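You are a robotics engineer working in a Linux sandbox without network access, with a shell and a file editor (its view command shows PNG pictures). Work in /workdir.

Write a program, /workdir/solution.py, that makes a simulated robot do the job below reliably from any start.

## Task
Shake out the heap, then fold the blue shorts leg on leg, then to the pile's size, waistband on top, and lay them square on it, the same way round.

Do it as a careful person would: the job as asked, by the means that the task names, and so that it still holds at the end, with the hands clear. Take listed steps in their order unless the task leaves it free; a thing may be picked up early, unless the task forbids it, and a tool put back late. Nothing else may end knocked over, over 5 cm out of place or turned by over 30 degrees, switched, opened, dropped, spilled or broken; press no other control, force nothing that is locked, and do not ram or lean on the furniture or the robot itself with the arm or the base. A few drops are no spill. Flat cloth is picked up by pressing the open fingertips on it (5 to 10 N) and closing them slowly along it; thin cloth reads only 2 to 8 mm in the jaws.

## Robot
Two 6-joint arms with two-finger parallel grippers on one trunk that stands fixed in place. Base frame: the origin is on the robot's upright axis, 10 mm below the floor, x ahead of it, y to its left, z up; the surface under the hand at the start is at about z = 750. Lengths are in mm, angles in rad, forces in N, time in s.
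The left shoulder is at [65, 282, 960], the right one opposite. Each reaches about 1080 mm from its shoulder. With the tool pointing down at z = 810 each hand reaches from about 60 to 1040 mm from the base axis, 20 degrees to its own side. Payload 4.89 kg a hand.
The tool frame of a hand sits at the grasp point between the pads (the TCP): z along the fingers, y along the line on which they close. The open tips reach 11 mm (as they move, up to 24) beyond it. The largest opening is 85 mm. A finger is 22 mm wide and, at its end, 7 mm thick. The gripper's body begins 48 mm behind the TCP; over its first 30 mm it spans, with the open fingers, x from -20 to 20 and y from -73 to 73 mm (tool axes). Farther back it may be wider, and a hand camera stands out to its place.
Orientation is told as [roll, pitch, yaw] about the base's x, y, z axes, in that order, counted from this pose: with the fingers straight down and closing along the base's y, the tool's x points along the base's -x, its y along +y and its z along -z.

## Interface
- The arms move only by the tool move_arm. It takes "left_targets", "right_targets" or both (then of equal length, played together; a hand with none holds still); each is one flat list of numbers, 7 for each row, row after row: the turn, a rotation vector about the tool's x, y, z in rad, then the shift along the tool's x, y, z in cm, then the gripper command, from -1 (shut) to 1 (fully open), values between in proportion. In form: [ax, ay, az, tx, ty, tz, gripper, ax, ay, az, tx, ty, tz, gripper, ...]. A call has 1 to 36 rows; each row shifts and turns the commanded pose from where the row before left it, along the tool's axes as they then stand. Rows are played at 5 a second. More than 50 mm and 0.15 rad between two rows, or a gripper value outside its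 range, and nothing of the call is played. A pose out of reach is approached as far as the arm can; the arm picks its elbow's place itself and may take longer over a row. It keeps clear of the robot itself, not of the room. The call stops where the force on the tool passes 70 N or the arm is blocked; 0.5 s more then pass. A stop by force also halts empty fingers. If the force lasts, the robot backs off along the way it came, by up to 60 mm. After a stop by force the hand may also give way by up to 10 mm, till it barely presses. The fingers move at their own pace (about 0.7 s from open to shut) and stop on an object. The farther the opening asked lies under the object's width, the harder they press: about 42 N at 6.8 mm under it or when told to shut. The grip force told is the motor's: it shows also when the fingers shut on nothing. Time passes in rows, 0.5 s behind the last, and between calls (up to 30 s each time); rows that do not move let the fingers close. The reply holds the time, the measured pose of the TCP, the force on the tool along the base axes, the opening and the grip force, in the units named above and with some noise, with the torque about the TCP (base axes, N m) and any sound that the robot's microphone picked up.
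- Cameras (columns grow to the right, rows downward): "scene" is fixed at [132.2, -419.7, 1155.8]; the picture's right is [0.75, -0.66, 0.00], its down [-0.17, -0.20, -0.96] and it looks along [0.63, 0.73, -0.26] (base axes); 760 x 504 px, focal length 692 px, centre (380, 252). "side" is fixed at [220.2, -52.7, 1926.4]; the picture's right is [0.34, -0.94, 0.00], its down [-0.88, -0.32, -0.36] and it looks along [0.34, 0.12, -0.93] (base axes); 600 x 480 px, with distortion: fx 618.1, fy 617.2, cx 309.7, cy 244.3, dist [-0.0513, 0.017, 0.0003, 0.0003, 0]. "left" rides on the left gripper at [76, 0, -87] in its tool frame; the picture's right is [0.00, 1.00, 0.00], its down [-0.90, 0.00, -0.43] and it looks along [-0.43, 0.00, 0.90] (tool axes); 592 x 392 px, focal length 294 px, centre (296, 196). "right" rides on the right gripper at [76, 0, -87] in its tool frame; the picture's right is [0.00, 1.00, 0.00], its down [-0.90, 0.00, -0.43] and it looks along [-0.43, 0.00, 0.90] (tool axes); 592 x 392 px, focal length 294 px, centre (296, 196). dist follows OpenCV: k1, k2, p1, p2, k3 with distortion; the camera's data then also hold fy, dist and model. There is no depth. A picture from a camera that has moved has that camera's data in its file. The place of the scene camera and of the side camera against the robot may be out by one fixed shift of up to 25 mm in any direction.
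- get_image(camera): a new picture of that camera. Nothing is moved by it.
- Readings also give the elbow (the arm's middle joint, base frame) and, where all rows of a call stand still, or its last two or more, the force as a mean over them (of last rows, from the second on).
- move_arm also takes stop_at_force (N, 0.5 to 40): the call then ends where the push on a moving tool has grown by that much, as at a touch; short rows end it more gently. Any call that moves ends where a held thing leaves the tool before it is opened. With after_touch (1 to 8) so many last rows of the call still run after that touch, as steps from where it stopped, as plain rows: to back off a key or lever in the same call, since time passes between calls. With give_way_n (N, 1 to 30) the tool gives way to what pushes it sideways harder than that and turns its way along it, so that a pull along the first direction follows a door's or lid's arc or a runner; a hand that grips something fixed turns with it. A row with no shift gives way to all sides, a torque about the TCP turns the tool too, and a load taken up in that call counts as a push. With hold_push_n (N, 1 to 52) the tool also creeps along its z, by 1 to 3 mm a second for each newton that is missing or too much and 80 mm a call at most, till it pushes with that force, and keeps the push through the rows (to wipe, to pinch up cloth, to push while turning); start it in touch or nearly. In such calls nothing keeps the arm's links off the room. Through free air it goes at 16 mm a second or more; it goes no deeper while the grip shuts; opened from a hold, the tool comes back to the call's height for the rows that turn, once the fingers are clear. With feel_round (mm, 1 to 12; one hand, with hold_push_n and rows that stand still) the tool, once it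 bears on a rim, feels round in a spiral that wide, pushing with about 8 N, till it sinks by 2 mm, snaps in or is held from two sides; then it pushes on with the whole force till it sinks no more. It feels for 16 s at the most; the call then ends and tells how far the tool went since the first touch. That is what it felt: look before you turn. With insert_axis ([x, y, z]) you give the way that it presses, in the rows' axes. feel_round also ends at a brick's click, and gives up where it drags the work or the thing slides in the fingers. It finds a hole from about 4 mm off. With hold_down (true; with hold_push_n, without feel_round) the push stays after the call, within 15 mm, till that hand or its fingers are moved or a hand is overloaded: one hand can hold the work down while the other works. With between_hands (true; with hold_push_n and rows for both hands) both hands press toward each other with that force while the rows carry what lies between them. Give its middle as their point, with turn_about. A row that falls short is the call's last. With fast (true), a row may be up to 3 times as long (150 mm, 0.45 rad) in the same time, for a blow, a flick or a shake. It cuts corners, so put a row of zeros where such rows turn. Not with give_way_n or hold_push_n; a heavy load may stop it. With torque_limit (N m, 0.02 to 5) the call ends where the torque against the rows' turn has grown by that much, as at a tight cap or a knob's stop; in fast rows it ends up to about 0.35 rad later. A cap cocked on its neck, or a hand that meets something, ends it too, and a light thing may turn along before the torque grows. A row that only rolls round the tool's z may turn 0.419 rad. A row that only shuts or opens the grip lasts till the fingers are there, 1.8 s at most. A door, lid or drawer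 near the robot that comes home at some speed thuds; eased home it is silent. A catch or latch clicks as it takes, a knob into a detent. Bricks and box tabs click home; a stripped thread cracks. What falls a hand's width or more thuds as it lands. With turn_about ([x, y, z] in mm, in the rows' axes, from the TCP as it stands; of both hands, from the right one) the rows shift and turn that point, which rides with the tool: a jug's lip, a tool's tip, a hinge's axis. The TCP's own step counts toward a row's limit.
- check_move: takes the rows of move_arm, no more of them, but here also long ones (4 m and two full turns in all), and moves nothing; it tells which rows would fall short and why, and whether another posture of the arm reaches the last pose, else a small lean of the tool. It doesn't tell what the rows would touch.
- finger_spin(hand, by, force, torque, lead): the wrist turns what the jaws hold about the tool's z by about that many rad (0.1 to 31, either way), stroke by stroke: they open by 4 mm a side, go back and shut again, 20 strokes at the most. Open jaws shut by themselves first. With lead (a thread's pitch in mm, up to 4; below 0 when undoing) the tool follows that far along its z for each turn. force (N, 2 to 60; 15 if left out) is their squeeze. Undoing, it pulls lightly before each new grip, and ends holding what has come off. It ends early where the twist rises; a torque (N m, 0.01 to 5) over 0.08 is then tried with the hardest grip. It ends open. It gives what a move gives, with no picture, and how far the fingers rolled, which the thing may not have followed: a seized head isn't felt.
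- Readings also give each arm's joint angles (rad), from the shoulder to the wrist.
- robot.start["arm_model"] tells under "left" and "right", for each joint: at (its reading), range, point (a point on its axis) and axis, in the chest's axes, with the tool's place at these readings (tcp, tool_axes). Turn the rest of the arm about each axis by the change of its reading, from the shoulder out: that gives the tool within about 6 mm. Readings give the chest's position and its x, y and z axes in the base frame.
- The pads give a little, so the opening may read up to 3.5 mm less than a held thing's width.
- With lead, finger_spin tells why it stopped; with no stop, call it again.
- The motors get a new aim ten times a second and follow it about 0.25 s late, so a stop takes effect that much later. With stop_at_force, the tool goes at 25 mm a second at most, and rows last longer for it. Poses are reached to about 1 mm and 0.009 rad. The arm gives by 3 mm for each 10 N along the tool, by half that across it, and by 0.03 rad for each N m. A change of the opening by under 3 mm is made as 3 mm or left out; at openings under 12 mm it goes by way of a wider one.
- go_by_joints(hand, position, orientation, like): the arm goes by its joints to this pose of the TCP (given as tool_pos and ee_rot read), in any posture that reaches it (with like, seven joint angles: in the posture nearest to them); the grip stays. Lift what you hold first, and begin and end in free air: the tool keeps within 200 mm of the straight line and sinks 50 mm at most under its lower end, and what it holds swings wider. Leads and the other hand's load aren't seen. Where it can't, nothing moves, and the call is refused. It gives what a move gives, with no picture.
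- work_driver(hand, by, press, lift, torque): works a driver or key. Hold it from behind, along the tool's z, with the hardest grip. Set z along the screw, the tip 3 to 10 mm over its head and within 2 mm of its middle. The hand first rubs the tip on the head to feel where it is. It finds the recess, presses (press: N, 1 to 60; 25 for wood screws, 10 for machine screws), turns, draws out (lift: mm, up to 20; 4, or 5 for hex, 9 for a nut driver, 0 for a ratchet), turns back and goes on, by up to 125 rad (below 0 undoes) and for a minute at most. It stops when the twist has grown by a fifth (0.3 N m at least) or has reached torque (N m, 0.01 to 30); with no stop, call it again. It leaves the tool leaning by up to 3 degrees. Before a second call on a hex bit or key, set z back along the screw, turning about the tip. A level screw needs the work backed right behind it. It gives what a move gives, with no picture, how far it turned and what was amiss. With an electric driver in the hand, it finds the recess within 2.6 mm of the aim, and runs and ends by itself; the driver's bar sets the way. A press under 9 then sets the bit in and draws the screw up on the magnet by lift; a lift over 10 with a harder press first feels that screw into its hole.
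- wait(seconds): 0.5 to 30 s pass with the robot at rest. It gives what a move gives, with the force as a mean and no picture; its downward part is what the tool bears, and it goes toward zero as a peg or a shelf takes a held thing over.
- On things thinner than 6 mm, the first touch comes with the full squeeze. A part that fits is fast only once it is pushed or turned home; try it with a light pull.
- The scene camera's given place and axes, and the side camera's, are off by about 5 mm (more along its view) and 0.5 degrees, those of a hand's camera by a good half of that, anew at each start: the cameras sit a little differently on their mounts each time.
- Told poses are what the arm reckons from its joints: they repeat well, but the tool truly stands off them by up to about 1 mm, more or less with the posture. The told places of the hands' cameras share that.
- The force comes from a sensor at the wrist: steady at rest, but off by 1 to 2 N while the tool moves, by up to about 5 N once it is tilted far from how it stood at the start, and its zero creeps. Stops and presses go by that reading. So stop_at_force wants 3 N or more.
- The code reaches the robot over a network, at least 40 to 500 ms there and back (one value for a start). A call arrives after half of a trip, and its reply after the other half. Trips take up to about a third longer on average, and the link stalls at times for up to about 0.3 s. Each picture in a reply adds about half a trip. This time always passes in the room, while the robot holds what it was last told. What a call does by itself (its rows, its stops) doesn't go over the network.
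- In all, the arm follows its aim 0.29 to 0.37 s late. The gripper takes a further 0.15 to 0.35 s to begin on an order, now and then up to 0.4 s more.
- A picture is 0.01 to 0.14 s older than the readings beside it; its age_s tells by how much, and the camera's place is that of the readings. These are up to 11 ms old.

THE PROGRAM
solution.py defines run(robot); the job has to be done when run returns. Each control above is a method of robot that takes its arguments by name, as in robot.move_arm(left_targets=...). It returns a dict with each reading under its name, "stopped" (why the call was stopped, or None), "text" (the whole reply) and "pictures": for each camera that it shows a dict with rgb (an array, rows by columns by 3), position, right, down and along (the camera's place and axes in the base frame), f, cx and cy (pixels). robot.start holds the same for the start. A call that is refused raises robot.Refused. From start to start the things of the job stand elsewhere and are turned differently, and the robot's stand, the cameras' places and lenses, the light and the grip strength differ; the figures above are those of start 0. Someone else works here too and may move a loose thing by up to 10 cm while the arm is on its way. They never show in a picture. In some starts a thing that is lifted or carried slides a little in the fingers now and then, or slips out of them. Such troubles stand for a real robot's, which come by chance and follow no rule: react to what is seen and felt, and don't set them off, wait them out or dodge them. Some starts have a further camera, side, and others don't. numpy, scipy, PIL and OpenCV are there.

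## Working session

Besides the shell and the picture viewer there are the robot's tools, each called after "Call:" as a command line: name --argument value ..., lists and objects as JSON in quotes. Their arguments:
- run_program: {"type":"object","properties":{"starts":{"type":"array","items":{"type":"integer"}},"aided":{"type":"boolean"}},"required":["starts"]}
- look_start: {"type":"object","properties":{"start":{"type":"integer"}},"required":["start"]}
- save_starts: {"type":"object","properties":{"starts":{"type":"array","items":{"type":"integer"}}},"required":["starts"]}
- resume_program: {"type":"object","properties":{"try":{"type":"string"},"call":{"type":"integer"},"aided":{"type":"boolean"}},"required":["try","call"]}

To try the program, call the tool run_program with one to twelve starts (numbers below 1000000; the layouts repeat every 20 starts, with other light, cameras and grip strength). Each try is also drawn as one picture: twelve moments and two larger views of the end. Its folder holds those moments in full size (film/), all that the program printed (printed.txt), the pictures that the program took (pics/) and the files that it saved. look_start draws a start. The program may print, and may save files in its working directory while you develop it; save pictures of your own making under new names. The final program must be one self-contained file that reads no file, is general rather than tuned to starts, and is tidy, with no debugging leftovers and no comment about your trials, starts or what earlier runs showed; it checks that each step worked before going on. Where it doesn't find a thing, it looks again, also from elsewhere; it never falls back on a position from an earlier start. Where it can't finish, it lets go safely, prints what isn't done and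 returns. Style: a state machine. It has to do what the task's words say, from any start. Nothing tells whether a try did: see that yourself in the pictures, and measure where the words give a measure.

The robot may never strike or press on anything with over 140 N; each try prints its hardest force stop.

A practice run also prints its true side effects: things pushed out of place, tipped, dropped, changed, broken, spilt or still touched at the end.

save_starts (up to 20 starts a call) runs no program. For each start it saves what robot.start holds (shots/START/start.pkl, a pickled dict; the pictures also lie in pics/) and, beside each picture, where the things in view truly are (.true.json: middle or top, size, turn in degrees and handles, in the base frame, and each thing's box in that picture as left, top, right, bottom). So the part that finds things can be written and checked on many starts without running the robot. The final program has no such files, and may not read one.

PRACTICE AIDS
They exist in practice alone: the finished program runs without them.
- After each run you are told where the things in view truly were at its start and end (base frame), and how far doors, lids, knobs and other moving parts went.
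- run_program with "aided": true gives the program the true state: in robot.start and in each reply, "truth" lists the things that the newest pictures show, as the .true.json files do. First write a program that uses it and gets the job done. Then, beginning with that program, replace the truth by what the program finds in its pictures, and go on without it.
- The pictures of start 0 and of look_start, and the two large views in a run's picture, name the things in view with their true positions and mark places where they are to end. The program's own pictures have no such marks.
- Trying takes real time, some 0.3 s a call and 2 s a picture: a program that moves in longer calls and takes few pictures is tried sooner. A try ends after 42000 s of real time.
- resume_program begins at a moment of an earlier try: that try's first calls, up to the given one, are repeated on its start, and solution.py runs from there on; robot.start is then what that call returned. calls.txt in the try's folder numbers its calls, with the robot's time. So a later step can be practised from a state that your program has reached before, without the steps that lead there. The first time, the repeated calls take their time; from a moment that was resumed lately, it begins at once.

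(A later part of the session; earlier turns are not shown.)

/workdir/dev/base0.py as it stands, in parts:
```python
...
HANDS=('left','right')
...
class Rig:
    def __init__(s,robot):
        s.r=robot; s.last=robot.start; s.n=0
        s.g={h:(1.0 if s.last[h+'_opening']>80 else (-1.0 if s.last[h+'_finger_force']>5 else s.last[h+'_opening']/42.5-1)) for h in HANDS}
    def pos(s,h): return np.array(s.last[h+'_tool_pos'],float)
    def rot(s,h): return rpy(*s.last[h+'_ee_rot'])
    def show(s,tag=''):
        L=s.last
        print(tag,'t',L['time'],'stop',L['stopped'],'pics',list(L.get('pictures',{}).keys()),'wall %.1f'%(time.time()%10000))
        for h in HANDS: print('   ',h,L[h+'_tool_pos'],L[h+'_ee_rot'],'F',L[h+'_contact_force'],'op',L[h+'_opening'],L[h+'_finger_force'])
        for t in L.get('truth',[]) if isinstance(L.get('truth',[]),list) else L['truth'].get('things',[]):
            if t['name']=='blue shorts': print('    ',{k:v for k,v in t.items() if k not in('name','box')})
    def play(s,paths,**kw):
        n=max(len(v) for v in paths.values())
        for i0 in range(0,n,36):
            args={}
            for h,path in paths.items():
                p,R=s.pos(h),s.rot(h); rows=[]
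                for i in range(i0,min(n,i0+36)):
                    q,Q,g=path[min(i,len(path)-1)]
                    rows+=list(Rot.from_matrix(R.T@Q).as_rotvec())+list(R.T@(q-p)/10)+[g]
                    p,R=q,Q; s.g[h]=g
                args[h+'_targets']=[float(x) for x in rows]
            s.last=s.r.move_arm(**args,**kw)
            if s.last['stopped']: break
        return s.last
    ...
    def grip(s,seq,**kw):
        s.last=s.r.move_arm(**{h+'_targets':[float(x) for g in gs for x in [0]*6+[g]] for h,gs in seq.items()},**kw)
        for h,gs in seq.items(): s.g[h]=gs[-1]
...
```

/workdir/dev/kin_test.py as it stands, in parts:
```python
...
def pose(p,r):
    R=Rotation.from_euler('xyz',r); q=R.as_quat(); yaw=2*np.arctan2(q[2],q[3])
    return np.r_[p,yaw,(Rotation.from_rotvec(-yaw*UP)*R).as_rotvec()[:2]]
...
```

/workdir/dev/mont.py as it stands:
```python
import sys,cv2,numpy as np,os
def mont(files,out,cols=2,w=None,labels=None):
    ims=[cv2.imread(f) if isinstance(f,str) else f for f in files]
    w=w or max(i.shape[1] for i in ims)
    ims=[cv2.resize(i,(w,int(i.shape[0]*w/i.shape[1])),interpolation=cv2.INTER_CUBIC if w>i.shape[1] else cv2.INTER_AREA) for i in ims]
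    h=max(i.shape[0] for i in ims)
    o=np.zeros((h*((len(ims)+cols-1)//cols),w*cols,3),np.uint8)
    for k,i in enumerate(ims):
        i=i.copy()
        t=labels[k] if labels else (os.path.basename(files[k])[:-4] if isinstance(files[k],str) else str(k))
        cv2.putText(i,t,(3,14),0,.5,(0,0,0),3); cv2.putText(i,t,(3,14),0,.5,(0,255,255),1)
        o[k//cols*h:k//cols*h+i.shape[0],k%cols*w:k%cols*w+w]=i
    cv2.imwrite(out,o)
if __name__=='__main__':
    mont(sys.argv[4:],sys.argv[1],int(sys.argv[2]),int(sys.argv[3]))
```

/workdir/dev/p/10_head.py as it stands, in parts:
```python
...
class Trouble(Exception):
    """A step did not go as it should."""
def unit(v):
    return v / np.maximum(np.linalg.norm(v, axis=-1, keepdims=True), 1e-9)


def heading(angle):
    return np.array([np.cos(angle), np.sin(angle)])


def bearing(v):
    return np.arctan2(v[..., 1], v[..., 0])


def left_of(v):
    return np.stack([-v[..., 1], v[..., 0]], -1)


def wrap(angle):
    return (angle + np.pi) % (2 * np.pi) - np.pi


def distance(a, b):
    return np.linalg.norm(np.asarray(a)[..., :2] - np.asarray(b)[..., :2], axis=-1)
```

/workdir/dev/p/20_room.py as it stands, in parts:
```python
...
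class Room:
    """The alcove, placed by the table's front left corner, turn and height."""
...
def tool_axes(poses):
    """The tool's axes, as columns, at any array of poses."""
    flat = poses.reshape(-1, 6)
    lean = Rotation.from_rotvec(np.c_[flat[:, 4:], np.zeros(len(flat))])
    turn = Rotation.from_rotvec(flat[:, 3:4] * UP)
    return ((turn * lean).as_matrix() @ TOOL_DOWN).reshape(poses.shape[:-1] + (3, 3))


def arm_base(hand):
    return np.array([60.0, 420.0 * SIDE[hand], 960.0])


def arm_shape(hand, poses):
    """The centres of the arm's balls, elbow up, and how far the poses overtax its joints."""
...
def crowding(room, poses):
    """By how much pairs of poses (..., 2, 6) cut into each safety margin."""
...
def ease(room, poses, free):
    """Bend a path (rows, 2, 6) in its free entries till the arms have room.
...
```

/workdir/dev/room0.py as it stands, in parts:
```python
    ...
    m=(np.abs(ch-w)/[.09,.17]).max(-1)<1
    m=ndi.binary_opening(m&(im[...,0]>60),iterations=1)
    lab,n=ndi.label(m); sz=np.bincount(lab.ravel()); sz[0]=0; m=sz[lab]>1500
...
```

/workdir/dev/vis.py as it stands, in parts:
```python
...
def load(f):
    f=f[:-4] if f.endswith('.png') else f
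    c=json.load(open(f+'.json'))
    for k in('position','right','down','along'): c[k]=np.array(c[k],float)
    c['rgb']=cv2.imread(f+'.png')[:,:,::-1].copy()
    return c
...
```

```bash
cd /workdir && python3 -c "
import pickle
print({(round(p['f']),p['rgb'].shape,'dist' in p) for s in range(20) for k,p in pickle.load(open(f'shots/{s}/start.pkl','rb'))['pictures'].items() if k in('left','right')})"
cat > dev/p/30_arms.py <<'EOF'
OPEN = 85.0
LEANS = np.array([0, 0, 0, 0, 1, 1], bool)


def tip_reach(opening):
    """How far the fingertips stand beyond the grasp point."""
    return 24.0 - 13.0 * (opening / OPEN) ** 2.3


def glide(keys, step, turn=0.12):
    """Rows through key poses, easing in at the start and out at the end."""
    keys = np.asarray(keys, float)
    change = np.diff(keys, axis=0)
    rows = np.maximum(np.linalg.norm(change[..., :3], axis=-1) / step,
                      np.linalg.norm(change[..., 3:], axis=-1) / turn).max(-1)
    at = np.r_[0, np.cumsum(rows + 1e-6)]
    pace = np.r_[0.5, np.ones(max(int(np.ceil(at[-1])) - 1, 0)), 0.5]
    wanted = np.cumsum(pace) * at[-1] / pace.sum()
    columns = [np.interp(wanted, at, c) for c in keys.reshape(len(keys), -1).T]
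    return np.array(columns).T.reshape(-1, 2, 6)


class Arms:
    """Moves both arms along absolute paths and keeps their latest readings."""

    def __init__(self, robot):
        self.robot, self.reading, self.room = robot, robot.start, None
        self.pose = np.array([self.measured(hand) for hand in HANDS])
        self.grip = np.array([0.0 if self.reading[hand + "_finger_force"] > 5
                              else min(self.opening(i), OPEN) for i, hand in enumerate(HANDS)])

    def measured(self, hand):
        place = np.array(self.reading[hand + "_tool_pos"], float)
        turn = Rotation.from_euler("xyz", self.reading[hand + "_ee_rot"])
        swing = -SIDE[hand] * self.reading[hand + "_joint angles"][0]
        yaw = swing + wrap(2 * np.arctan2(*turn.as_quat()[2:]) - swing)
        return np.r_[place, yaw, (Rotation.from_rotvec(-yaw * UP) * turn).as_rotvec()[:2]]

    def opening(self, i):
        return self.reading[HANDS[i] + "_opening"]

    def force(self, i):
        return np.array(self.reading[HANDS[i] + "_contact_force"], float)

    def play(self, path, grips=None, hands=None, **options):
        """Run rows of poses and openings; returns why the robot stopped, if it did."""
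        grips = np.broadcast_to(self.grip if grips is None else grips, (len(path), 2))
        if hands is None:
            hands = [i for i in (0, 1) if np.abs(path[:, i] - self.pose[i]).max() > 1e-3
                     or np.abs(grips[:, i] - self.grip[i]).max() > 0.5] or [0, 1]
        for first in range(0, len(path), 36):
            poses = np.concatenate([self.pose[None], path[first:first + 36]])
            openings, targets = grips[first:first + 36], {}
            for i in hands:
                turns = Rotation.from_matrix(tool_axes(poses[:, i]))
                back = turns[:-1].inv()
                rows = np.c_[(back * turns[1:]).as_rotvec(),
                             back.apply(np.diff(poses[:, i, :3], axis=0)) / 10,
                             2 * openings[:, i] / OPEN - 1]
                targets[HANDS[i] + "_targets"] = rows.ravel().tolist()
                if (np.linalg.norm(rows[:, :6].reshape(-1, 2, 3), axis=-1) > (0.148, 4.95)).any():
                    options["fast"] = True
            self.reading = self.robot.move_arm(**targets, **options)
            stopped = self.reading["stopped"]
            self.pose, self.grip = poses[-1].copy(), openings[-1].astype(float)
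            for i in hands:
                there = self.measured(HANDS[i])
                off = np.abs((there - self.pose[i]) * PER_UNIT).max()
                if stopped or "hold_push_n" in options or off > 3 + np.linalg.norm(self.force(i)):
                    self.pose[i] = there - np.r_[0.25 * self.force(i), 0, 0, 0]
            if stopped:
                return stopped
        return None

    def route(self, goal):
        """A path for empty hands to a pair of poses, bent round what is in the way."""
        best = None
        for lift in ((0, 0), (0, 150), (150, 0)):
            middle = (self.pose + goal) / 2
            middle[:, 2] += lift
            path = np.concatenate([self.pose[None], glide([self.pose, middle, goal], 65, 0.2)])
            free = np.ones(path.shape, bool)
            free[[0, -1]] = False
            path, _ = ease(self.room, path, free)
            path = glide(path, 75, 0.24)
            worst = crowding(self.room, glide(path, 25, 0.08)).max()
            if best is None or worst < best[1]:
                best = path, worst
            if worst < TOLERATED:
                break
        return best

    def travel(self, goal, grips=None):
        path, worst = self.route(goal)
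        if worst > TOLERATED + 8:
            raise Trouble("there is no clear way for the arms")
        stopped = self.play(path, grips)
        if stopped:
            raise Trouble(stopped)

    def still(self, rows):
        return np.repeat(self.pose[None], rows, 0)


EOF
cat > dev/p/40_see.py <<'EOF'
# ------------------------------------------------------------------- seeing

CELL = 2.0
GRID_ORIGIN = np.array([140.0, -760.0])
GRID = GRID_ORIGIN + CELL * np.stack(np.mgrid[:480, :750], -1)
# What the open fingers hide from the hand's own camera: boxes in the tool's frame.
FINGER_BOXES = (((-16, 16), (37, 62), (-35, 15)), ((-22, 24), (28, 80), (-75, -26)),
                ((-22, 24), (0, 30), (-75, -50)))


def cell_of(xy):
    return np.clip((np.asarray(xy)[..., :2] - GRID_ORIGIN) / CELL, 0, np.array(GRID.shape[:2]) - 1)


def sample(field, xy):
    """The values of a map of the table at any places."""
    return ndimage.map_coordinates(np.asarray(field, np.float32),
                                   np.moveaxis(cell_of(xy), -1, 0), order=1)


def disc(radius):
    size = 2 * int(round(radius / CELL)) + 1
    return cv2.getStructuringElement(cv2.MORPH_ELLIPSE, (size, size))


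def morph(mask, operation, radius):
    return cv2.morphologyEx(mask.astype(np.uint8), operation, disc(radius)) > 0


def largest(mask):
    labels, count = ndimage.label(mask)
    return labels == 1 + np.argmax(np.bincount(labels.ravel())[1:]) if count else mask


def signed_distance(mask):
    """How far each cell lies outside a region; negative inside."""
    inside, outside = (cv2.distanceTransform(m.astype(np.uint8), cv2.DIST_L2, 0) for m in (mask, ~mask))
    return CELL * np.where(mask, 0.5 - inside, outside - 0.5)


def outline(mask):
    """A region's border as places CELL apart, anticlockwise."""
    contours, _ = cv2.findContours(mask.astype(np.uint8), cv2.RETR_EXTERNAL, cv2.CHAIN_APPROX_NONE)
    ring = GRID_ORIGIN + CELL * max(contours, key=len)[:, 0, ::-1]
    ring = ndimage.gaussian_filter1d(ring, 1.0, axis=0, mode="wrap")
    if cv2.contourArea(ring.astype(np.float32), True) < 0:
        ring = ring[::-1]
    return along_line(np.r_[ring, ring[:1]], CELL)


def along_line(points, spacing):
    at = np.r_[0, np.cumsum(distance(points[1:], points[:-1]))]
    return np.stack([np.interp(np.arange(0, at[-1], spacing), at, c) for c in points.T], -1)


class View:
    """A picture of a hand's camera, with the parts that the robot hides."""

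    def __init__(self, picture, hand, poses):
        self.origin = np.array(picture["position"], float)
        self.axes = np.array([picture[k] for k in ("right", "down", "along")], float)
        self.f, self.centre = picture["f"], np.array([picture["cx"], picture["cy"]]) - 0.5
        self.rgb = np.asarray(picture["rgb"], np.float32)
        self.clear = np.ones(self.rgb.shape[:2], np.uint8)
        i = HANDS.index(hand)
        for box, side in itertools.product(FINGER_BOXES, (1, -1)):
            corners = np.array(list(itertools.product(*box))) * (1, side, 1)
            pixels = self.project(poses[i, :3] + corners @ tool_axes(poses[i]).T)
            cv2.fillConvexPoly(self.clear, cv2.convexHull(pixels.astype(np.int32)), 0)
        for ball, radius in zip(arm_shape(OTHER[hand], poses[1 - i])[0], RADII):
            offset = ball - self.origin
            depth, away = offset @ self.axes[2], np.linalg.norm(offset)
            if depth > 0.45 * away:
                cv2.circle(self.clear, self.project(ball).astype(int).tolist(),
                           int(self.f * (radius + 15) * away / depth ** 2), 0, -1)

    def project(self, points):
        local = (points - self.origin) @ self.axes.T
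        return self.centre + self.f * local[..., :2] / np.maximum(local[..., 2:], 1.0)

    def plan(self, z, image=None):
        """The picture, or another of its size, laid on the level z of the table's map."""
        pixels = self.project(np.dstack([GRID, np.full(GRID.shape[:2], z)])).astype(np.float32)
        return cv2.remap(self.rgb if image is None else image.astype(np.float32),
                         np.clip(pixels, -9, 9999), None, cv2.INTER_LINEAR)

    def shows(self, z):
        return self.plan(z, self.clear) > 0.99

    def tint(self, blur=0.7):
        """Log ratios red over green and green over blue."""
        return -np.diff(np.log(cv2.GaussianBlur(self.rgb, (0, 0), blur) + 4), axis=-1)

    def blue(self):
        """Where the picture shows the blue cloth."""
        blueness = -self.tint().sum(-1)
        sure = blueness[(blueness > 0.42) & (self.clear > 0)]
        return blueness > (max(0.55 * np.median(sure), 0.3) if len(sure) > 200 else 0.42)


def find_room(view, z):
    """Place the alcove by the front edge and the left end of the wooden top."""
    warmth = view.plan(z, view.rgb[..., 0] - view.rgb[..., 2])
    shown = morph(view.shows(z), cv2.MORPH_ERODE, 10)
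    rise = [ndimage.gaussian_filter(warmth, 2, order=order) * shown for order in ((1, 0), (0, 1))]
    fronts, ends = np.arange(160, 400, 2.0), np.arange(420, 735, 2.0)
    best = None
    for yaw in np.arange(-0.3, 0.3, 0.004):
        ahead, left = heading(yaw), left_of(heading(yaw))
        front = sample(rise[0], fronts[:, None, None] * ahead + np.arange(-400, 450, 15)[:, None] * left)
        end = -sample(rise[1], ends[:, None, None] * left + np.arange(290, 900, 12)[:, None] * ahead)
        front, end = np.percentile(front, 35, axis=1), np.percentile(end, 35, axis=1)
        if best is None or front.max() + end.max() > best[0] + best[1]:
            best = front.max(), end.max(), fronts[front.argmax()] * ahead + ends[end.argmax()] * left, yaw
    if min(best[:2]) < 1.0:
        raise Trouble("the table's edges are not to be seen")
    return Room(best[2], best[3], z)


def cloth_region(views, z):
    """Where every view that shows a place shows blue cloth there."""
    shown = np.array([view.shows(z) for view in views])
    blue = np.array([view.plan(z, view.blue()) > 0.5 for view in views])
    region = (blue | ~shown).all(0) & shown.any(0)
    return largest(morph(morph(region, cv2.MORPH_CLOSE, 2), cv2.MORPH_OPEN, 4))


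def tips(ring, arm=45):
    """The corners of an outline, sharpest first: (place, direction outward, angle)."""
    k = int(arm / CELL)
    before, after = unit(np.roll(ring, k, 0) - ring), unit(np.roll(ring, -k, 0) - ring)
    angle = (bearing(before) - bearing(after)) % (2 * np.pi)
    peaks = np.flatnonzero((angle == ndimage.minimum_filter1d(angle, 2 * k, mode="wrap")) & (angle < 2.7))
    return [(ring[i], -unit(before[i] + after[i]), angle[i]) for i in peaks[np.argsort(angle[peaks])]]


EOF
cat > dev/lib.py <<'EOF'
import glob,json,sys,pickle,time
sys.path.insert(0,'/workdir/dev')
from vis import load
from mont import mont
for f in sorted(glob.glob('/workdir/dev/p/*.py')): exec(compile(open(f).read(),f,'exec'))
np.set_printoptions(precision=2,suppress=True,linewidth=170)
def pose_from_cam(c):
    A=np.array([[0,1,0],[-.9028,0,-.43],[-.43,0,.9028]])
    R=np.array([c['right'],c['down'],c['along']]).T@A
    p=c['position']-R@np.array([76.4,0,-86.6]); T=Rotation.from_matrix(R@TOOL_DOWN); yaw=wrap(2*np.arctan2(*T.as_quat()[2:]))
    return np.r_[p,yaw,(Rotation.from_rotvec(-yaw*UP)*T).as_rotvec()[:2]]
def up(im): return np.ascontiguousarray(np.clip(im,0,255).astype(np.uint8)[::-1,::-1,::-1])
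def px(xy): c=cell_of(xy); return (int(round(GRID.shape[1]-1-c[1])),int(round(GRID.shape[0]-1-c[0])))
EOF
cat > dev/room1.py <<'EOF'
from lib import *
Z={20:749,21:748.5,22:743.5,23:749.5,24:739.5,25:735.5,27:743.5,29:738.5,31:733.5,32:737.5,34:739.5,35:740.5}
ims=[]
for s,z in Z.items():
    cs=[load(sorted(glob.glob(f'runs/003_start{s}/pics/*{h}.png'))[1]) for h in HANDS]
    poses=np.array([pose_from_cam(c) for c in cs]); V=[View(c,h,poses) for c,h in zip(cs,HANDS)]
    t=time.time(); room=find_room(V[0],z); m=cloth_region(V,z+3); t=time.time()-t
    T={}
    for f in glob.glob(f'shots/{s%20}/pics/*.true.json'):
        for th in json.load(open(f))['things']:
            p=np.array(th['centre']); T[th['name']+('_hi' if p[2]>1300 else '')]=room.uv(p).round()
    print(s,round(t,2),room.corner,round(room.yaw,3),[T.get(k) for k in('letter box door of flat 7','work board_hi','work board')])
    if s in (21,35):
      for v in V:
        im=up(v.plan(z)*(0.5+0.5*v.shows(z))[...,None]); cv2.polylines(im,[np.array([px(p) for p in outline(m)])],True,(0,255,255))
        cv2.polylines(im,[np.array([px(room.xy(*p)) for p in[(0,1300),(0,0),(800,0)]])],False,(0,0,255)); ims.append(im)
mont(ims,'v/a.jpg',2,600)
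EOF
python3 dev/room1.py
```

```text
{(294, (392, 592, 3), False)}
20 0.25 [209.44 654.76] 0.072 [None, array([622., 461.]), array([214., 260.])]
21 0.24 [311.09 476.66] -0.08 [None, None, array([244., 267.])]
22 0.22 [192.62 644.45] 0.1 [None, array([624., 463.]), array([182., 274.])]Traceback (most recent call last):
  File "/workdir/dev/room1.py", line 7, in <module>
    t=time.time(); room=find_room(V[0],z); m=cloth_region(V,z+3); t=time.time()-t
                        ~~~~~~~~~^^^^^^^^
  File "/workdir/dev/p/40_see.py", line 116, in find_room
    raise Trouble("the table's edges are not to be seen")
lib.Trouble: the table's edges are not to be seen
```

View /workdir/v/a.jpg

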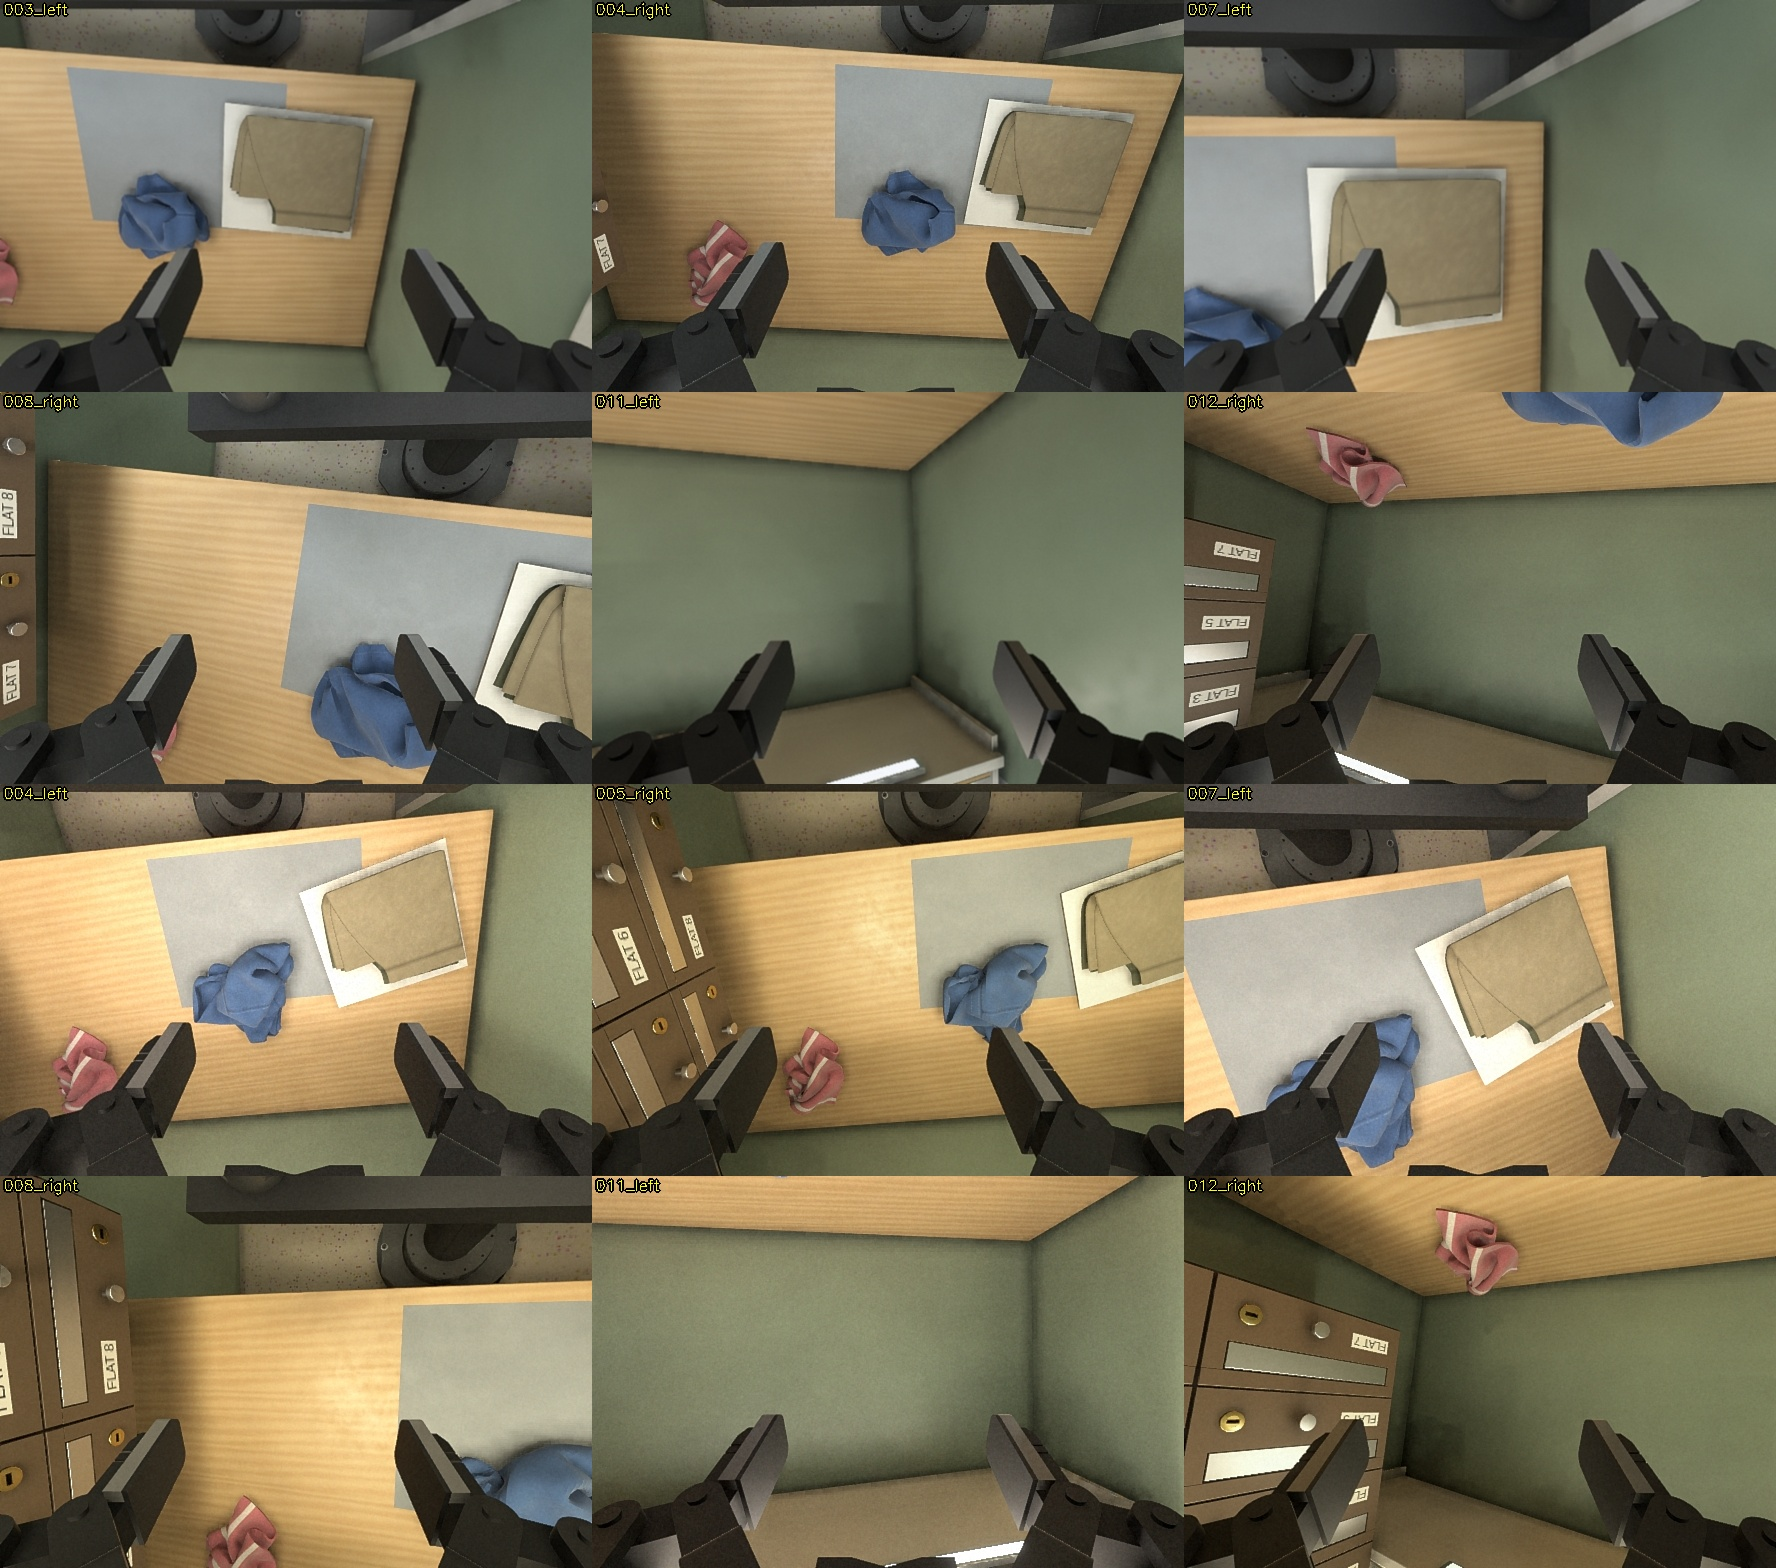

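```bash
cd /workdir && rm v/a.jpg; python3 - <<'EOF'
s=open('dev/p/40_see.py').read()
a=s.index('def find_room'); b=s.index('def cloth_region')
s=s[:a]+'''def find_room(views, z):
    """Place the alcove by the front edge and the left end of the wooden top."""
    slopes, count = 0, 0
    for view in views:
        warmth = view.plan(z, view.rgb[..., 0] - view.rgb[..., 2])
        shown = morph(view.shows(z), cv2.MORPH_ERODE, 8)
        slopes = slopes + shown * np.array([ndimage.gaussian_filter(warmth, 2, order=order)
                                            for order in ((1, 0), (0, 1))])
        count = count + shown
    rise, fall = np.clip(slopes / np.maximum(count, 1) * [[[1]], [[-1]]], 0, 4)
    fronts, ends = np.arange(160, 400, 2.0), np.arange(420, 735, 2.0)
    best = None
    for yaw in np.arange(-0.3, 0.3, 0.004):
        ahead, left = heading(yaw), left_of(heading(yaw))
        front = sample(rise, fronts[:, None, None] * ahead + np.arange(-400, 450, 15)[:, None] * left)
        end = sample(fall, ends[:, None, None] * left + np.arange(290, 1000, 12)[:, None] * ahead)
        front, end = front.mean(1), end.mean(1)
        if best is None or front.max() + end.max() > best[0] + best[1]:
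            best = front.max(), end.max(), fronts[front.argmax()] * ahead + ends[end.argmax()] * left, yaw
    if min(best[:2]) < 0.8:
        raise Trouble("the table's edges are not to be seen")
    return Room(best[2], best[3], z)


'''+s[b:]
open('dev/p/40_see.py','w').write(s)
EOF
sed -i 's/find_room(V\[0\],z)/find_room(V,z)/' dev/room1.py; python3 dev/room1.py
```

```text
20 0.28 [201.9  653.24] 0.084 [None, array([624., 467.]), array([219., 262.])]
21 0.27 [305.04 476.21] -0.076 [None, None, array([249., 267.])]
22 0.26 [192.03 645.42] 0.104 [None, array([623., 467.]), array([181., 276.])]
23 0.27 [298.5  601.07] -0.076 [array([ 320., 1181.]), None, array([235., 249.])]
24 0.27 [285.13 617.09] -0.072 [array([ 320., 1179.]), array([630., 461.]), array([212., 229.])]
25 0.27 [204.44 656.42] 0.064 [None, None, array([225., 252.])]
27 0.26 [339.52 546.38] -0.116 [None, None, array([241., 252.])]
29 0.26 [333.52 539.4 ] -0.1 [None, None, array([225., 259.])]
31 0.27 [215.39 604.34] 0.092 [array([ 324., 1177.]), None, array([195., 240.])]
32 0.26 [189.04 640.07] 0.1 [array([ 321., 1181.]), None, array([252., 236.])]
34 0.27 [186.73 651.28] 0.064 [array([ 315., 1181.]), array([628., 464.]), array([238., 234.])]
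35 0.26 [203.64 590.82] 0.004 [array([ 327., 1186.]), None, array([192., 217.])]
```

```bash
cd /workdir && cat > dev/p/50_hands.py <<'EOF'
# ----------------------------------------------------------- handling cloth

LOOKOUT = np.array([[420, 170, 1380, 0, 0, 0.05], [420, -170, 1380, 0, 0, 0.05]], float)
PARKED = np.array([[330, 260, 1200, 0, 0, 0], [330, -280, 1200, 0, 0, 0]], float)
PRESS = 7.0
HOVER = 120.0


class Pinch:
    """Where to pinch: the middle between the fingers, the line they close on, how wide."""

    def __init__(self, xy, across, width, floor=0.0):
        self.xy, self.across, self.width, self.floor = np.asarray(xy, float), unit(across), width, floor


class Handler(Arms):
    """Looks at the table, and pinches, carries and lets go of cloth."""

    def views(self, hands=HANDS):
        poses = np.array([self.measured(hand) for hand in HANDS])
        return [View(self.robot.get_image(camera=hand)["pictures"][hand], hand, poses) for hand in hands]

    def look(self, poses=LOOKOUT):
        if np.abs((poses - self.pose) * PER_UNIT).max() > 5 or self.grip.min() < OPEN - 2:
            self.travel(ease(self.room, poses[None], True)[0][0], (OPEN, OPEN))
        return self.views()

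    def touch(self, i, xy):
        """The height of the bare table at a place, by touch."""
        goal = self.pose.copy()
        goal[i] = [*xy, self.room.z + 45, 0, 0, 0]
        self.travel(goal, (OPEN, OPEN))
        low = goal.copy()
        low[i, 2] -= 70
        if not self.play(glide([goal, low], 4), stop_at_force=4):
            raise Trouble("the table was not felt")
        self.play(self.still(2), hands=[i])
        z = self.measured(HANDS[i])[2] - tip_reach(OPEN)
        self.play(glide([self.pose, goal], 40))
        return z

    def stances(self, pinches):
        """Ways to set the hands, a pinch or None each, on the cloth: (effort, poses), best first."""
        found = []
        hands = [i for i in (0, 1) if pinches[i]]
        for flips in itertools.product((0, np.pi), repeat=len(hands)):
            poses, free = PARKED.copy(), np.ones((2, 6), bool)
            for i, flip in zip(hands, flips):
                pinch = pinches[i]
                swing = bearing(pinch.xy - arm_base(HANDS[i])[:2])
                yaw = swing + wrap(bearing(pinch.across) - np.pi / 2 + flip - swing)
                poses[i] = [*pinch.xy, self.room.z + pinch.floor + 25, yaw, 0, 0]
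                free[i, :5] = False
            poses, worst = ease(self.room, poses[None], free)
            poses = poses[0]
            lean = np.abs(poses[hands, 5]).max()
            if worst < TOLERATED and lean < 0.75:
                found.append((worst / 10 + 2 * lean + 0.15 * (poses[hands, 3] ** 2).sum(), poses))
        return sorted(found, key=lambda way: way[0])

    def pinch(self, pinches, stance, hover=HOVER):
        """Press the fingertips on the cloth and close them along it."""
        hands = [i for i in (0, 1) if pinches[i]]
        widths = np.array([pinch.width if pinch else OPEN for pinch in pinches], float)
        low, high = stance.copy(), stance.copy()
        for i in hands:
            lean = abs(stance[i, 5])
            tip = np.r_[pinches[i].xy, self.room.z + pinches[i].floor + 10 + 11 * np.sin(lean)]
            low[i, :3] = tip - tip_reach(widths[i]) * tool_axes(stance[i])[:, 2]
            high[i, :3] = low[i, :3] + hover * UP
        free = np.ones((2, 6), bool)
        free[hands] = LEANS
        high = ease(self.room, high[None], free)[0][0]
        self.travel(high, widths)
        low[[i for i in (0, 1) if i not in hands]] = self.pose[[i for i in (0, 1) if i not in hands]]
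        near = low + (self.pose - low) * 20 / hover
        self.play(np.r_[glide([self.pose, near], 45), glide([near, low], 20)], hands=hands)
        shares = np.array([1, 1, 1, 0.7, 0.4, 0])
        grips = np.tile(widths, (len(shares), 1))
        grips[:, hands] *= shares[:, None]
        self.play(self.still(len(shares)), grips, hands, hold_push_n=PRESS)
        return self.holds(hands)

    def holds(self, hands):
        return all(self.opening(i) > 1.2 for i in hands)

    def carry(self, keys, hands, step=48, turn=0.14, **options):
        """Take held cloth through key poses; the hands lean and the idle arm gives way as needed."""
        path = np.concatenate([self.pose[None], glide([self.pose, *keys], step, turn)])
        free = np.ones(path.shape, bool)
        free[:, hands] = LEANS
        free[0] = False
        path, worst = ease(self.room, path, free)
        if worst > TOLERATED + 8:
            raise Trouble("there is no room to carry the shorts")
        return self.play(path[1:], **options)

    def shake(self, hands, stroke=90, times=2):
        drop = np.zeros((2, 6))
        drop[hands, 2] = -stroke
        return self.play(self.pose + np.array([1, 1, 0, 0] * times)[:, None, None] * drop, fast=True)

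    def let_go(self, hands, width=45.0, away=(0.0, 0.0)):
        grips, clear = self.grip.copy(), self.pose.copy()
        grips[hands] = width
        self.play(self.still(1), grips)
        clear[hands, :3] += [*away, 80]
        self.carry([clear], hands)


EOF
cat > dev/hook.py <<'EOF'
# ---- development hooks
import time, pickle, os, traceback
_LOG=open('log.txt','a'); _T0=time.time(); _S={'truth':None,'n':0,'calls':0,'all':{}}
def log(*a):
    print(*a,file=_LOG); _LOG.flush()
np.set_printoptions(precision=2,suppress=True,linewidth=200)
class Spy:
    def __init__(s,robot): s._r=robot; s.start=robot.start; s.Refused=robot.Refused; s._t(robot.start)
    def _t(s,rep):
        for t in rep.get('truth') or []:
            if t['name']=='blue shorts': _S['truth']=t
    def move_arm(s,**k):
        rep=s._r.move_arm(**k); s._t(rep); _S['calls']+=1
        n=max(len(v) for a,v in k.items() if 'targets' in a)//7
        t=_S['truth']
        log('#%d t%.1f w%d n%d %s %s'%(_S['calls'],rep['time'],time.time()-_T0,n,{a:v for a,v in k.items() if 'targets' not in a} or '',('STOP '+rep['stopped'][:110]) if rep['stopped'] else ''),
            *['| %s %s F%s o%.1f'%(h[0],np.round(rep[h+'_tool_pos']).astype(int).tolist(),rep[h+'_contact_force'],rep[h+'_opening']) for h in HANDS if h+'_targets' in k],
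            *[l[:120] for l in rep['text'].split('\n') if not l.startswith(('time','left_','right_','chest','left joints','right joints','stopped'))])
        if t: log('      T',np.array(t['own_corners']+[t['neck']]).astype(int).tolist(),t['lies_open'],t['top_z'])
        return rep
    def get_image(s,**k):
        rep=s._r.get_image(**k); s._t(rep); _S['calls']+=1; return rep
    def __getattr__(s,n):
        _S['calls']+=1
        return getattr(s._r,n)
_views=Handler.views
def _spy_views(self,hands=HANDS):
    V=_views(self,hands); _S['n']+=1
    pickle.dump(dict(views=[dict(position=v.origin,right=v.axes[0],down=v.axes[1],along=v.axes[2],f=v.f,cx=v.centre[0]+.5,cy=v.centre[1]+.5,png=cv2.imencode('.png',v.rgb.astype(np.uint8))[1]) for v in V],hands=hands,
        poses=np.array([self.measured(h) for h in HANDS]),room=self.room and (self.room.corner,self.room.yaw,self.room.z),truth=_S['truth'],call=_S['calls']),open('look%02d.pkl'%_S['n'],'wb'))
    log('LOOK',_S['n'],'call',_S['calls'])
    return V
Handler.views=_spy_views
def guarded(fn):
    def run(robot):
        try: fn(Spy(robot))
        except Exception:
            log(traceback.format_exc()); print(traceback.format_exc()[-250:])
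    return run
EOF
cat > dev/e1.py <<'EOF'
def survey(H):
    back=H.pose.copy(); back[:,0]=450; back[:,1]=[170,-170]; back[:,2]+=20
    H.play(glide([H.pose,back,LOOKOUT],70),(OPEN,OPEN))
    V=H.views(); H.room=find_room(V,745)
    z=H.touch(1,H.room.xy(130,880)); H.room=find_room(V,z); log('ROOM',H.room.corner,H.room.yaw,z)
def tip_pinch(t,var,line=None):
    p,o,a=t
    if var==0: return Pinch(p-22*o,left_of(o),65)
    return Pinch(p-20*o,o,60)
def single(H,pinch,i=1):
    R=H.room; P=[None,None]; P[i]=pinch
    st=H.stances(P)
    if not st:
        i=1-i; P=P[::-1]; st=H.stances(P)
    log('SINGLE',i,pinch.xy,st[0])
    ok=H.pinch(P,st[0][1],140)
    if not ok: H.let_go([i]); return False
    def key(xy,h):
        k=H.pose.copy(); k[i]=[*xy,R.z+h,0.4*(2*i-1),0,0]; return k
    up=H.pose.copy(); up[i,2]+=120
    A,B=(R.xy(70,850),R.xy(660,540)) if i else (R.xy(70,640),R.xy(700,560))
    u,v=R.uv(H.pose[i])
    H.carry([up,key(R.xy(min(u,300),R.uv(A)[1]*.5+v*.5),330),key(A,730)],[i],70,0.22)
    H.shake([i])
    H.carry([key(A+(B-A)*.45,300),key(B,45)],[i])
    H.let_go([i]); return True
def double(H,pa,pb,maxd=700,height=540,end=560):
    R=H.room
    ways=sorted([(e+(-0.004*(P[0].xy[1]-P[1].xy[1])),s,P) for P in ([pa,pb],[pb,pa]) for e,s in H.stances(P)],key=lambda w:w[0])
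    e,s,P=ways[0]; log('DOUBLE',e,s.tolist())
    if not H.pinch(P,s,90): H.let_go([0,1]); return False
    d=distance(*H.pose); turn=wrap(R.yaw+np.pi/2-bearing(H.pose[0]-H.pose[1])); yaws=H.pose[:,3]+turn
    yaws=np.clip(yaws,[-2.9,-2.0],[2.0,2.9])
    def key(u,h,d,v=740):
        return np.array([[*R.xy(u,v-d/2),R.z+h,yaws[0],0,0],[*R.xy(u,v+d/2),R.z+h,yaws[1],0,0]])
    up=H.pose.copy(); up[:,2]+=100
    top=key(120,height,d,700); mid=(up+top)/2; c=mid[:,:2].mean(0); mid[:,:2]=c+unit(mid[:,:2]-c)*d/2; mid[:,2]=R.z+280
    H.carry([up,mid,top],[0,1],65,0.2)
    if maxd>d+5:
        st=H.carry([key(120,height,maxd,700)],[0,1],8,stop_at_force=4)
        d=distance(*H.pose)-(8 if st else 0); H.carry([key(120,height,d,700)],[0,1])
    log('SPAN',d)
    H.shake([0,1])
    H.robot.get_image(camera='scene')
    H.carry([key(40,height-60,d,720),key(280,230,d,740),key(end,40,d,740)],[0,1])
    H.let_go([0,1]); return True
def far_pair(T):
    return max(itertools.combinations(T,2),key=lambda p:distance(p[0][0],p[1][0]))
@guarded
def run(robot):
    H=Handler(robot); var=int(robot.start['left_tool_pos'][0])%2; log('VAR',var)
    survey(H); R=H.room
    for k in range(2):
        m=cloth_region(H.look(),R.z+3); ring=outline(m); T=tips(ring)
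        t=max(T,key=lambda t:distance(t[0],ring.mean(0))) if k==0 else min(T,key=lambda t:R.uv(t[0])@[.88,-.47])
        single(H,tip_pinch(t,var))
    m=cloth_region(H.look(),R.z+3); a,b=far_pair(tips(outline(m)))
    double(H,tip_pinch(a,var),tip_pinch(b,var),end=430)
    m=cloth_region(H.look(),R.z+3)
    t=_S['truth']; C=np.array(t['own_corners'])[:,:2]; N=np.array(t['neck'])[:2]
    T=tips(outline(m)); P=[]
    for w in C[2:]:
        al=unit(N-w); inw=left_of(al); inw*=np.sign(inw@(np.array(t['centre'][:2])-w))
        P.append(Pinch(w+18*al+18*inw,inw,55))
    double(H,*P,maxd=345)
    H.look()
EOF
cat dev/p/*.py dev/hook.py dev/e1.py > solution.py; python3 -c "import ast;ast.parse(open('solution.py').read())"
cat > dev/fake.py <<'EOF'
"""kinematic stand-in for the robot: replays stored survey pictures, to catch code errors"""
import sys,glob,pickle,os,json,numpy as np
sys.path.insert(0,'/workdir/dev')
from vis import load
from scipy.spatial.transform import Rotation as Rt
R0=np.diag([-1.,1,-1])
class Fake:
    class Refused(Exception): pass
    def __init__(s,st,pics=None):
        s.start=pickle.load(open(f'/workdir/shots/{st%20}/start.pkl','rb')); s.st=st; s.t=0; s.pics=pics
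        s.start['truth']=json.load(open(f'/workdir/shots/{st%20}/pics/000_side.true.json'))['things']
        s.p={h:np.array(s.start[h+'_tool_pos']) for h in('left','right')}; s.R={h:R0.copy() for h in s.p}; s.o={h:85 for h in s.p}
    def move_arm(s,**k):
        r=dict(stopped=None,text=''); n=0
        for h in s.p:
            rows=np.array(k.get(h+'_targets',[])).reshape(-1,7); n=max(n,len(rows)); assert len(rows)<=36
            m=3 if k.get('fast') else 1
            assert not(k.get('fast') and 'hold_push_n' in k)
            for w in rows:
                assert np.linalg.norm(w[:3])<=.15*m and np.linalg.norm(w[3:6])<=5*m and abs(w[6])<=1,w
                s.p[h]=s.p[h]+s.R[h]@w[3:6]*10; s.R[h]=s.R[h]@Rt.from_rotvec(w[:3]).as_matrix(); s.o[h]=max(4,(w[6]+1)*42.5)
                if 'stop_at_force' in k and s.p[h][2]<756: r['stopped']='the force on the tool changed'; break
            b=np.array([60,420 if h=='left' else -420]); a=np.arctan2(*(s.p[h][:2]-b)[::-1])
            r.update({h+'_tool_pos':s.p[h].tolist(),h+'_ee_rot':Rt.from_matrix(s.R[h]@R0).as_euler('xyz').tolist(),h+'_contact_force':[0,0,0],h+'_mean force':[0,0,0],h+'_opening':s.o[h],h+'_finger_force':0,h+'_joint angles':[-a if h=='left' else a]})
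        s.t+=n*.2+.8; r['time']=s.t
        return r
    def get_image(s,camera):
        if s.pics: return dict(pictures={camera:s.pics(s,camera)})
        f=sorted(glob.glob(f'/workdir/runs/003_start{s.st}/pics/*{camera}.png')); return dict(pictures={camera:load(f[min(1,len(f)-1)])})
if __name__=='__main__':
    os.makedirs('/tmp/fk',exist_ok=True); os.chdir('/tmp/fk'); os.system('rm -f /tmp/fk/*')
    for st in sys.argv[1:]:
        G={}; exec(compile(open('/workdir/solution.py').read(),'/workdir/solution.py','exec'),G); f=Fake(int(st)); G['run'](f); print(st,'t',round(f.t))
EOF
time python3 dev/fake.py 20 21 32 35; grep -v '  T ' /tmp/fk/log.txt | head -30 | cut -c1-170
```

```text
 File "/workdir/solution.py", line 647, in run
    double(H,*P,maxd=345)
    ~~~~~~^^^^^^^^^^^^^^^
  File "/workdir/solution.py", line 612, in double
    e,s,P=ways[0]; log('DOUBLE',e,s.tolist())
          ~~~~^^^
IndexError: list index out of range

20 t 92
21 t 119
                    ~~~~~~~^^^
  File "/workdir/solution.py", line 336, in outline
    ring = GRID_ORIGIN + CELL * max(contours, key=len)[:, 0, ::-1]
                                ~~~^^^^^^^^^^^^^^^^^^^
ValueError: max() iterable argument is empty

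32 t 15
 File "/workdir/solution.py", line 647, in run
    double(H,*P,maxd=345)
    ~~~~~~^^^^^^^^^^^^^^^
  File "/workdir/solution.py", line 612, in double
    e,s,P=ways[0]; log('DOUBLE',e,s.tolist())
          ~~~~^^^
IndexError: list index out of range

35 t 91
VAR 0
#1 t2.8 w0 n10 {'fast': True}  | l [420, 169, 1380] F[0, 0, 0] o85.0 | r [420, -170, 1380] F[0, 0, 0] o85.0 
LOOK 1 call 3
#4 t5.4 w0 n9 {'fast': True}  | r [405, -214, 790] F[0, 0, 0] o85.0 
#5 t10.0 w0 n19 {'stop_at_force': 4} STOP the force on the tool changed | r [405, -214, 753] F[0, 0, 0] o85.0 
#6 t11.2 w0 n2   | r [405, -214, 753] F[0, 0, 0] o85.0 
#7 t12.4 w0 n2   | r [405, -215, 790] F[0, 0, 0] o85.0 
ROOM [201.9  653.24] 0.08400000000000035 742.0555555555555
#8 t15.0 w0 n9 {'fast': True}  | r [420, -170, 1380] F[0, 0, 0] o85.0 
LOOK 2 call 10
SINGLE 1 [524.28 172.86] (np.float64(0.06831149305683602), array([[ 330.  ,  260.  , 1200.  ,    0.  ,    0.  ,    0.  ],
       [ 524.28,  172.86,  767.06,   -0.67,    0.  ,    0.  ]]))
#11 t17.6 w0 n9 {'fast': True}  | l [330, 259, 1200] F[0, 0, 0] o85.0 | r [524, 173, 909] F[0, 0, 0] o65.0 
#12 t19.8 w0 n7   | r [524, 173, 769] F[0, 0, 0] o65.0 
#13 t21.8 w0 n6 {'hold_push_n': 7.0}  | r [524, 173, 769] F[0, 0, 0] o4.0 
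#14 t25.6 w0 n15 {'fast': True}  | r [343, -188, 1472] F[0, 0, 0] o4.0 
#15 t28.0 w0 n8 {'fast': True}  | r [343, -188, 1472] F[0, 0, 0] o4.0 
#16 t33.2 w0 n22   | r [905, 171, 787] F[0, 0, 0] o4.0 
#17 t34.2 w0 n1   | r [905, 171, 787] F[0, 0, 0] o45.0 
#18 t35.6 w0 n3   | r [905, 171, 867] F[0, 0, 0] o45.0 
#19 t38.8 w0 n12 {'fast': True}  | l [420, 169, 1380] F[0, 0, 0] o85.0 | r [420, -170, 1380] F[0, 0, 0] o85.0 
LOOK 3 call 21
SINGLE 1 [575.33   8.12] (np.float64(0.010579246031301543), array([[ 330.  ,  260.  , 1200.  ,    0.  ,    0.  ,    0.  ],
       [ 575.33,    8.12,  767.06,    0.27,    0.  ,    0.  ]]))
#22 t41.4 w0 n9 {'fast': True}  | l [330, 259, 1200] F[0, 0, 0] o85.0 | r [575, 8, 909] F[0, 0, 0] o65.0 
#23 t43.6 w0 n7   | r [575, 8, 769] F[0, 0, 0] o65.0 
#24 t45.6 w0 n6 {'hold_push_n': 7.0}  | r [575, 8, 769] F[0, 0, 0] o4.0 
#25 t49.0 w1 n13 {'fast': True}  | r [343, -188, 1472] F[0, 0, 0] o4.0 
#26 t51.4 w1 n8 {'fast': True}  | r [343, -188, 1472] F[0, 0, 0] o4.0 
#27 t56.6 w1 n22   | r [905, 171, 787] F[0, 0, 0] o4.0 
real	0m7.373s
user	0m11.287s
sys	0m0.466s
```

```bash
cd /workdir && cat > dev/tint.py <<'EOF'
from lib import *
Z={20:749,21:748.5,22:743.5,23:749.5,24:739.5,25:735.5,27:743.5,29:738.5,31:733.5,32:737.5,34:739.5,35:740.5}
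for s,z in Z.items():
    cs=[load(sorted(glob.glob(f'runs/003_start{s}/pics/*{h}.png'))[1]) for h in HANDS]
    poses=np.array([pose_from_cam(c) for c in cs]); V=[View(c,h,poses) for c,h in zip(cs,HANDS)]
    room=find_room(V,z); T={t['name']:np.array(t['centre']) for t in json.load(open(f'shots/{s%20}/pics/000_side.true.json'))['things']}
    o=[]
    for v in V:
        b=v.plan(z+20,-v.tint().sum(-1))
        o+=[np.r_[np.percentile(b[distance(GRID,T['blue shorts'])<70],[2,50]),np.percentile(b[distance(GRID,room.xy(120,650))<70],98),np.median(b[distance(GRID,room.xy(200,950))<70])]]
    print(s,*o,cloth_region(V,z+3).sum(),[v.shows(z).mean().round(2) for v in V])
EOF
python3 dev/tint.py
```

```text
20 [ 0.42  0.54  0.04 -0.44] [ 0.41  0.48 -0.02 -0.42] 11482 [np.float64(0.65), np.float64(0.66)]
21 [ 0.3   0.52  0.04 -0.45] [ 0.3   0.49  0.02 -0.48] 9296 [np.float64(0.64), np.float64(0.66)]
22 [ 0.5   0.57  0.07 -0.44] [ 0.46  0.54  0.04 -0.39] 11837 [np.float64(0.65), np.float64(0.66)]
23 [ 0.4   0.49  0.   -0.52] [ 0.43  0.51  0.   -0.46] 11725 [np.float64(0.64), np.float64(0.66)]
24 [ 0.35  0.5  -0.01 -0.51] [ 0.35  0.47  0.   -0.43] 10062 [np.float64(0.65), np.float64(0.67)]
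25 [ 0.44  0.56  0.05 -0.46] [ 0.37  0.49  0.02 -0.4 ] 10340 [np.float64(0.66), np.float64(0.67)]
27 [ 0.32  0.47 -0.   -0.55] [ 0.23  0.32 -0.15 -0.62] 0 [np.float64(0.65), np.float64(0.66)]
29 [ 0.5   0.62  0.12 -0.4 ] [ 0.52  0.59  0.08 -0.35] 11272 [np.float64(0.65), np.float64(0.67)]
31 [ 0.39  0.47  0.01 -0.49] [ 0.43  0.49  0.02 -0.4 ] 11215 [np.float64(0.66), np.float64(0.67)]
32 [ 0.3   0.42 -0.09 -0.52] [ 0.27  0.34 -0.16 -0.54] 2424 [np.float64(0.65), np.float64(0.67)]
34 [ 0.39  0.57  0.09 -0.45] [ 0.43  0.57  0.11 -0.36] 10067 [np.float64(0.65), np.float64(0.66)]
35 [ 0.48  0.6   0.18 -0.25] [ 0.48  0.58  0.14 -0.15] 11975 [np.float64(0.65), np.float64(0.66)]
```

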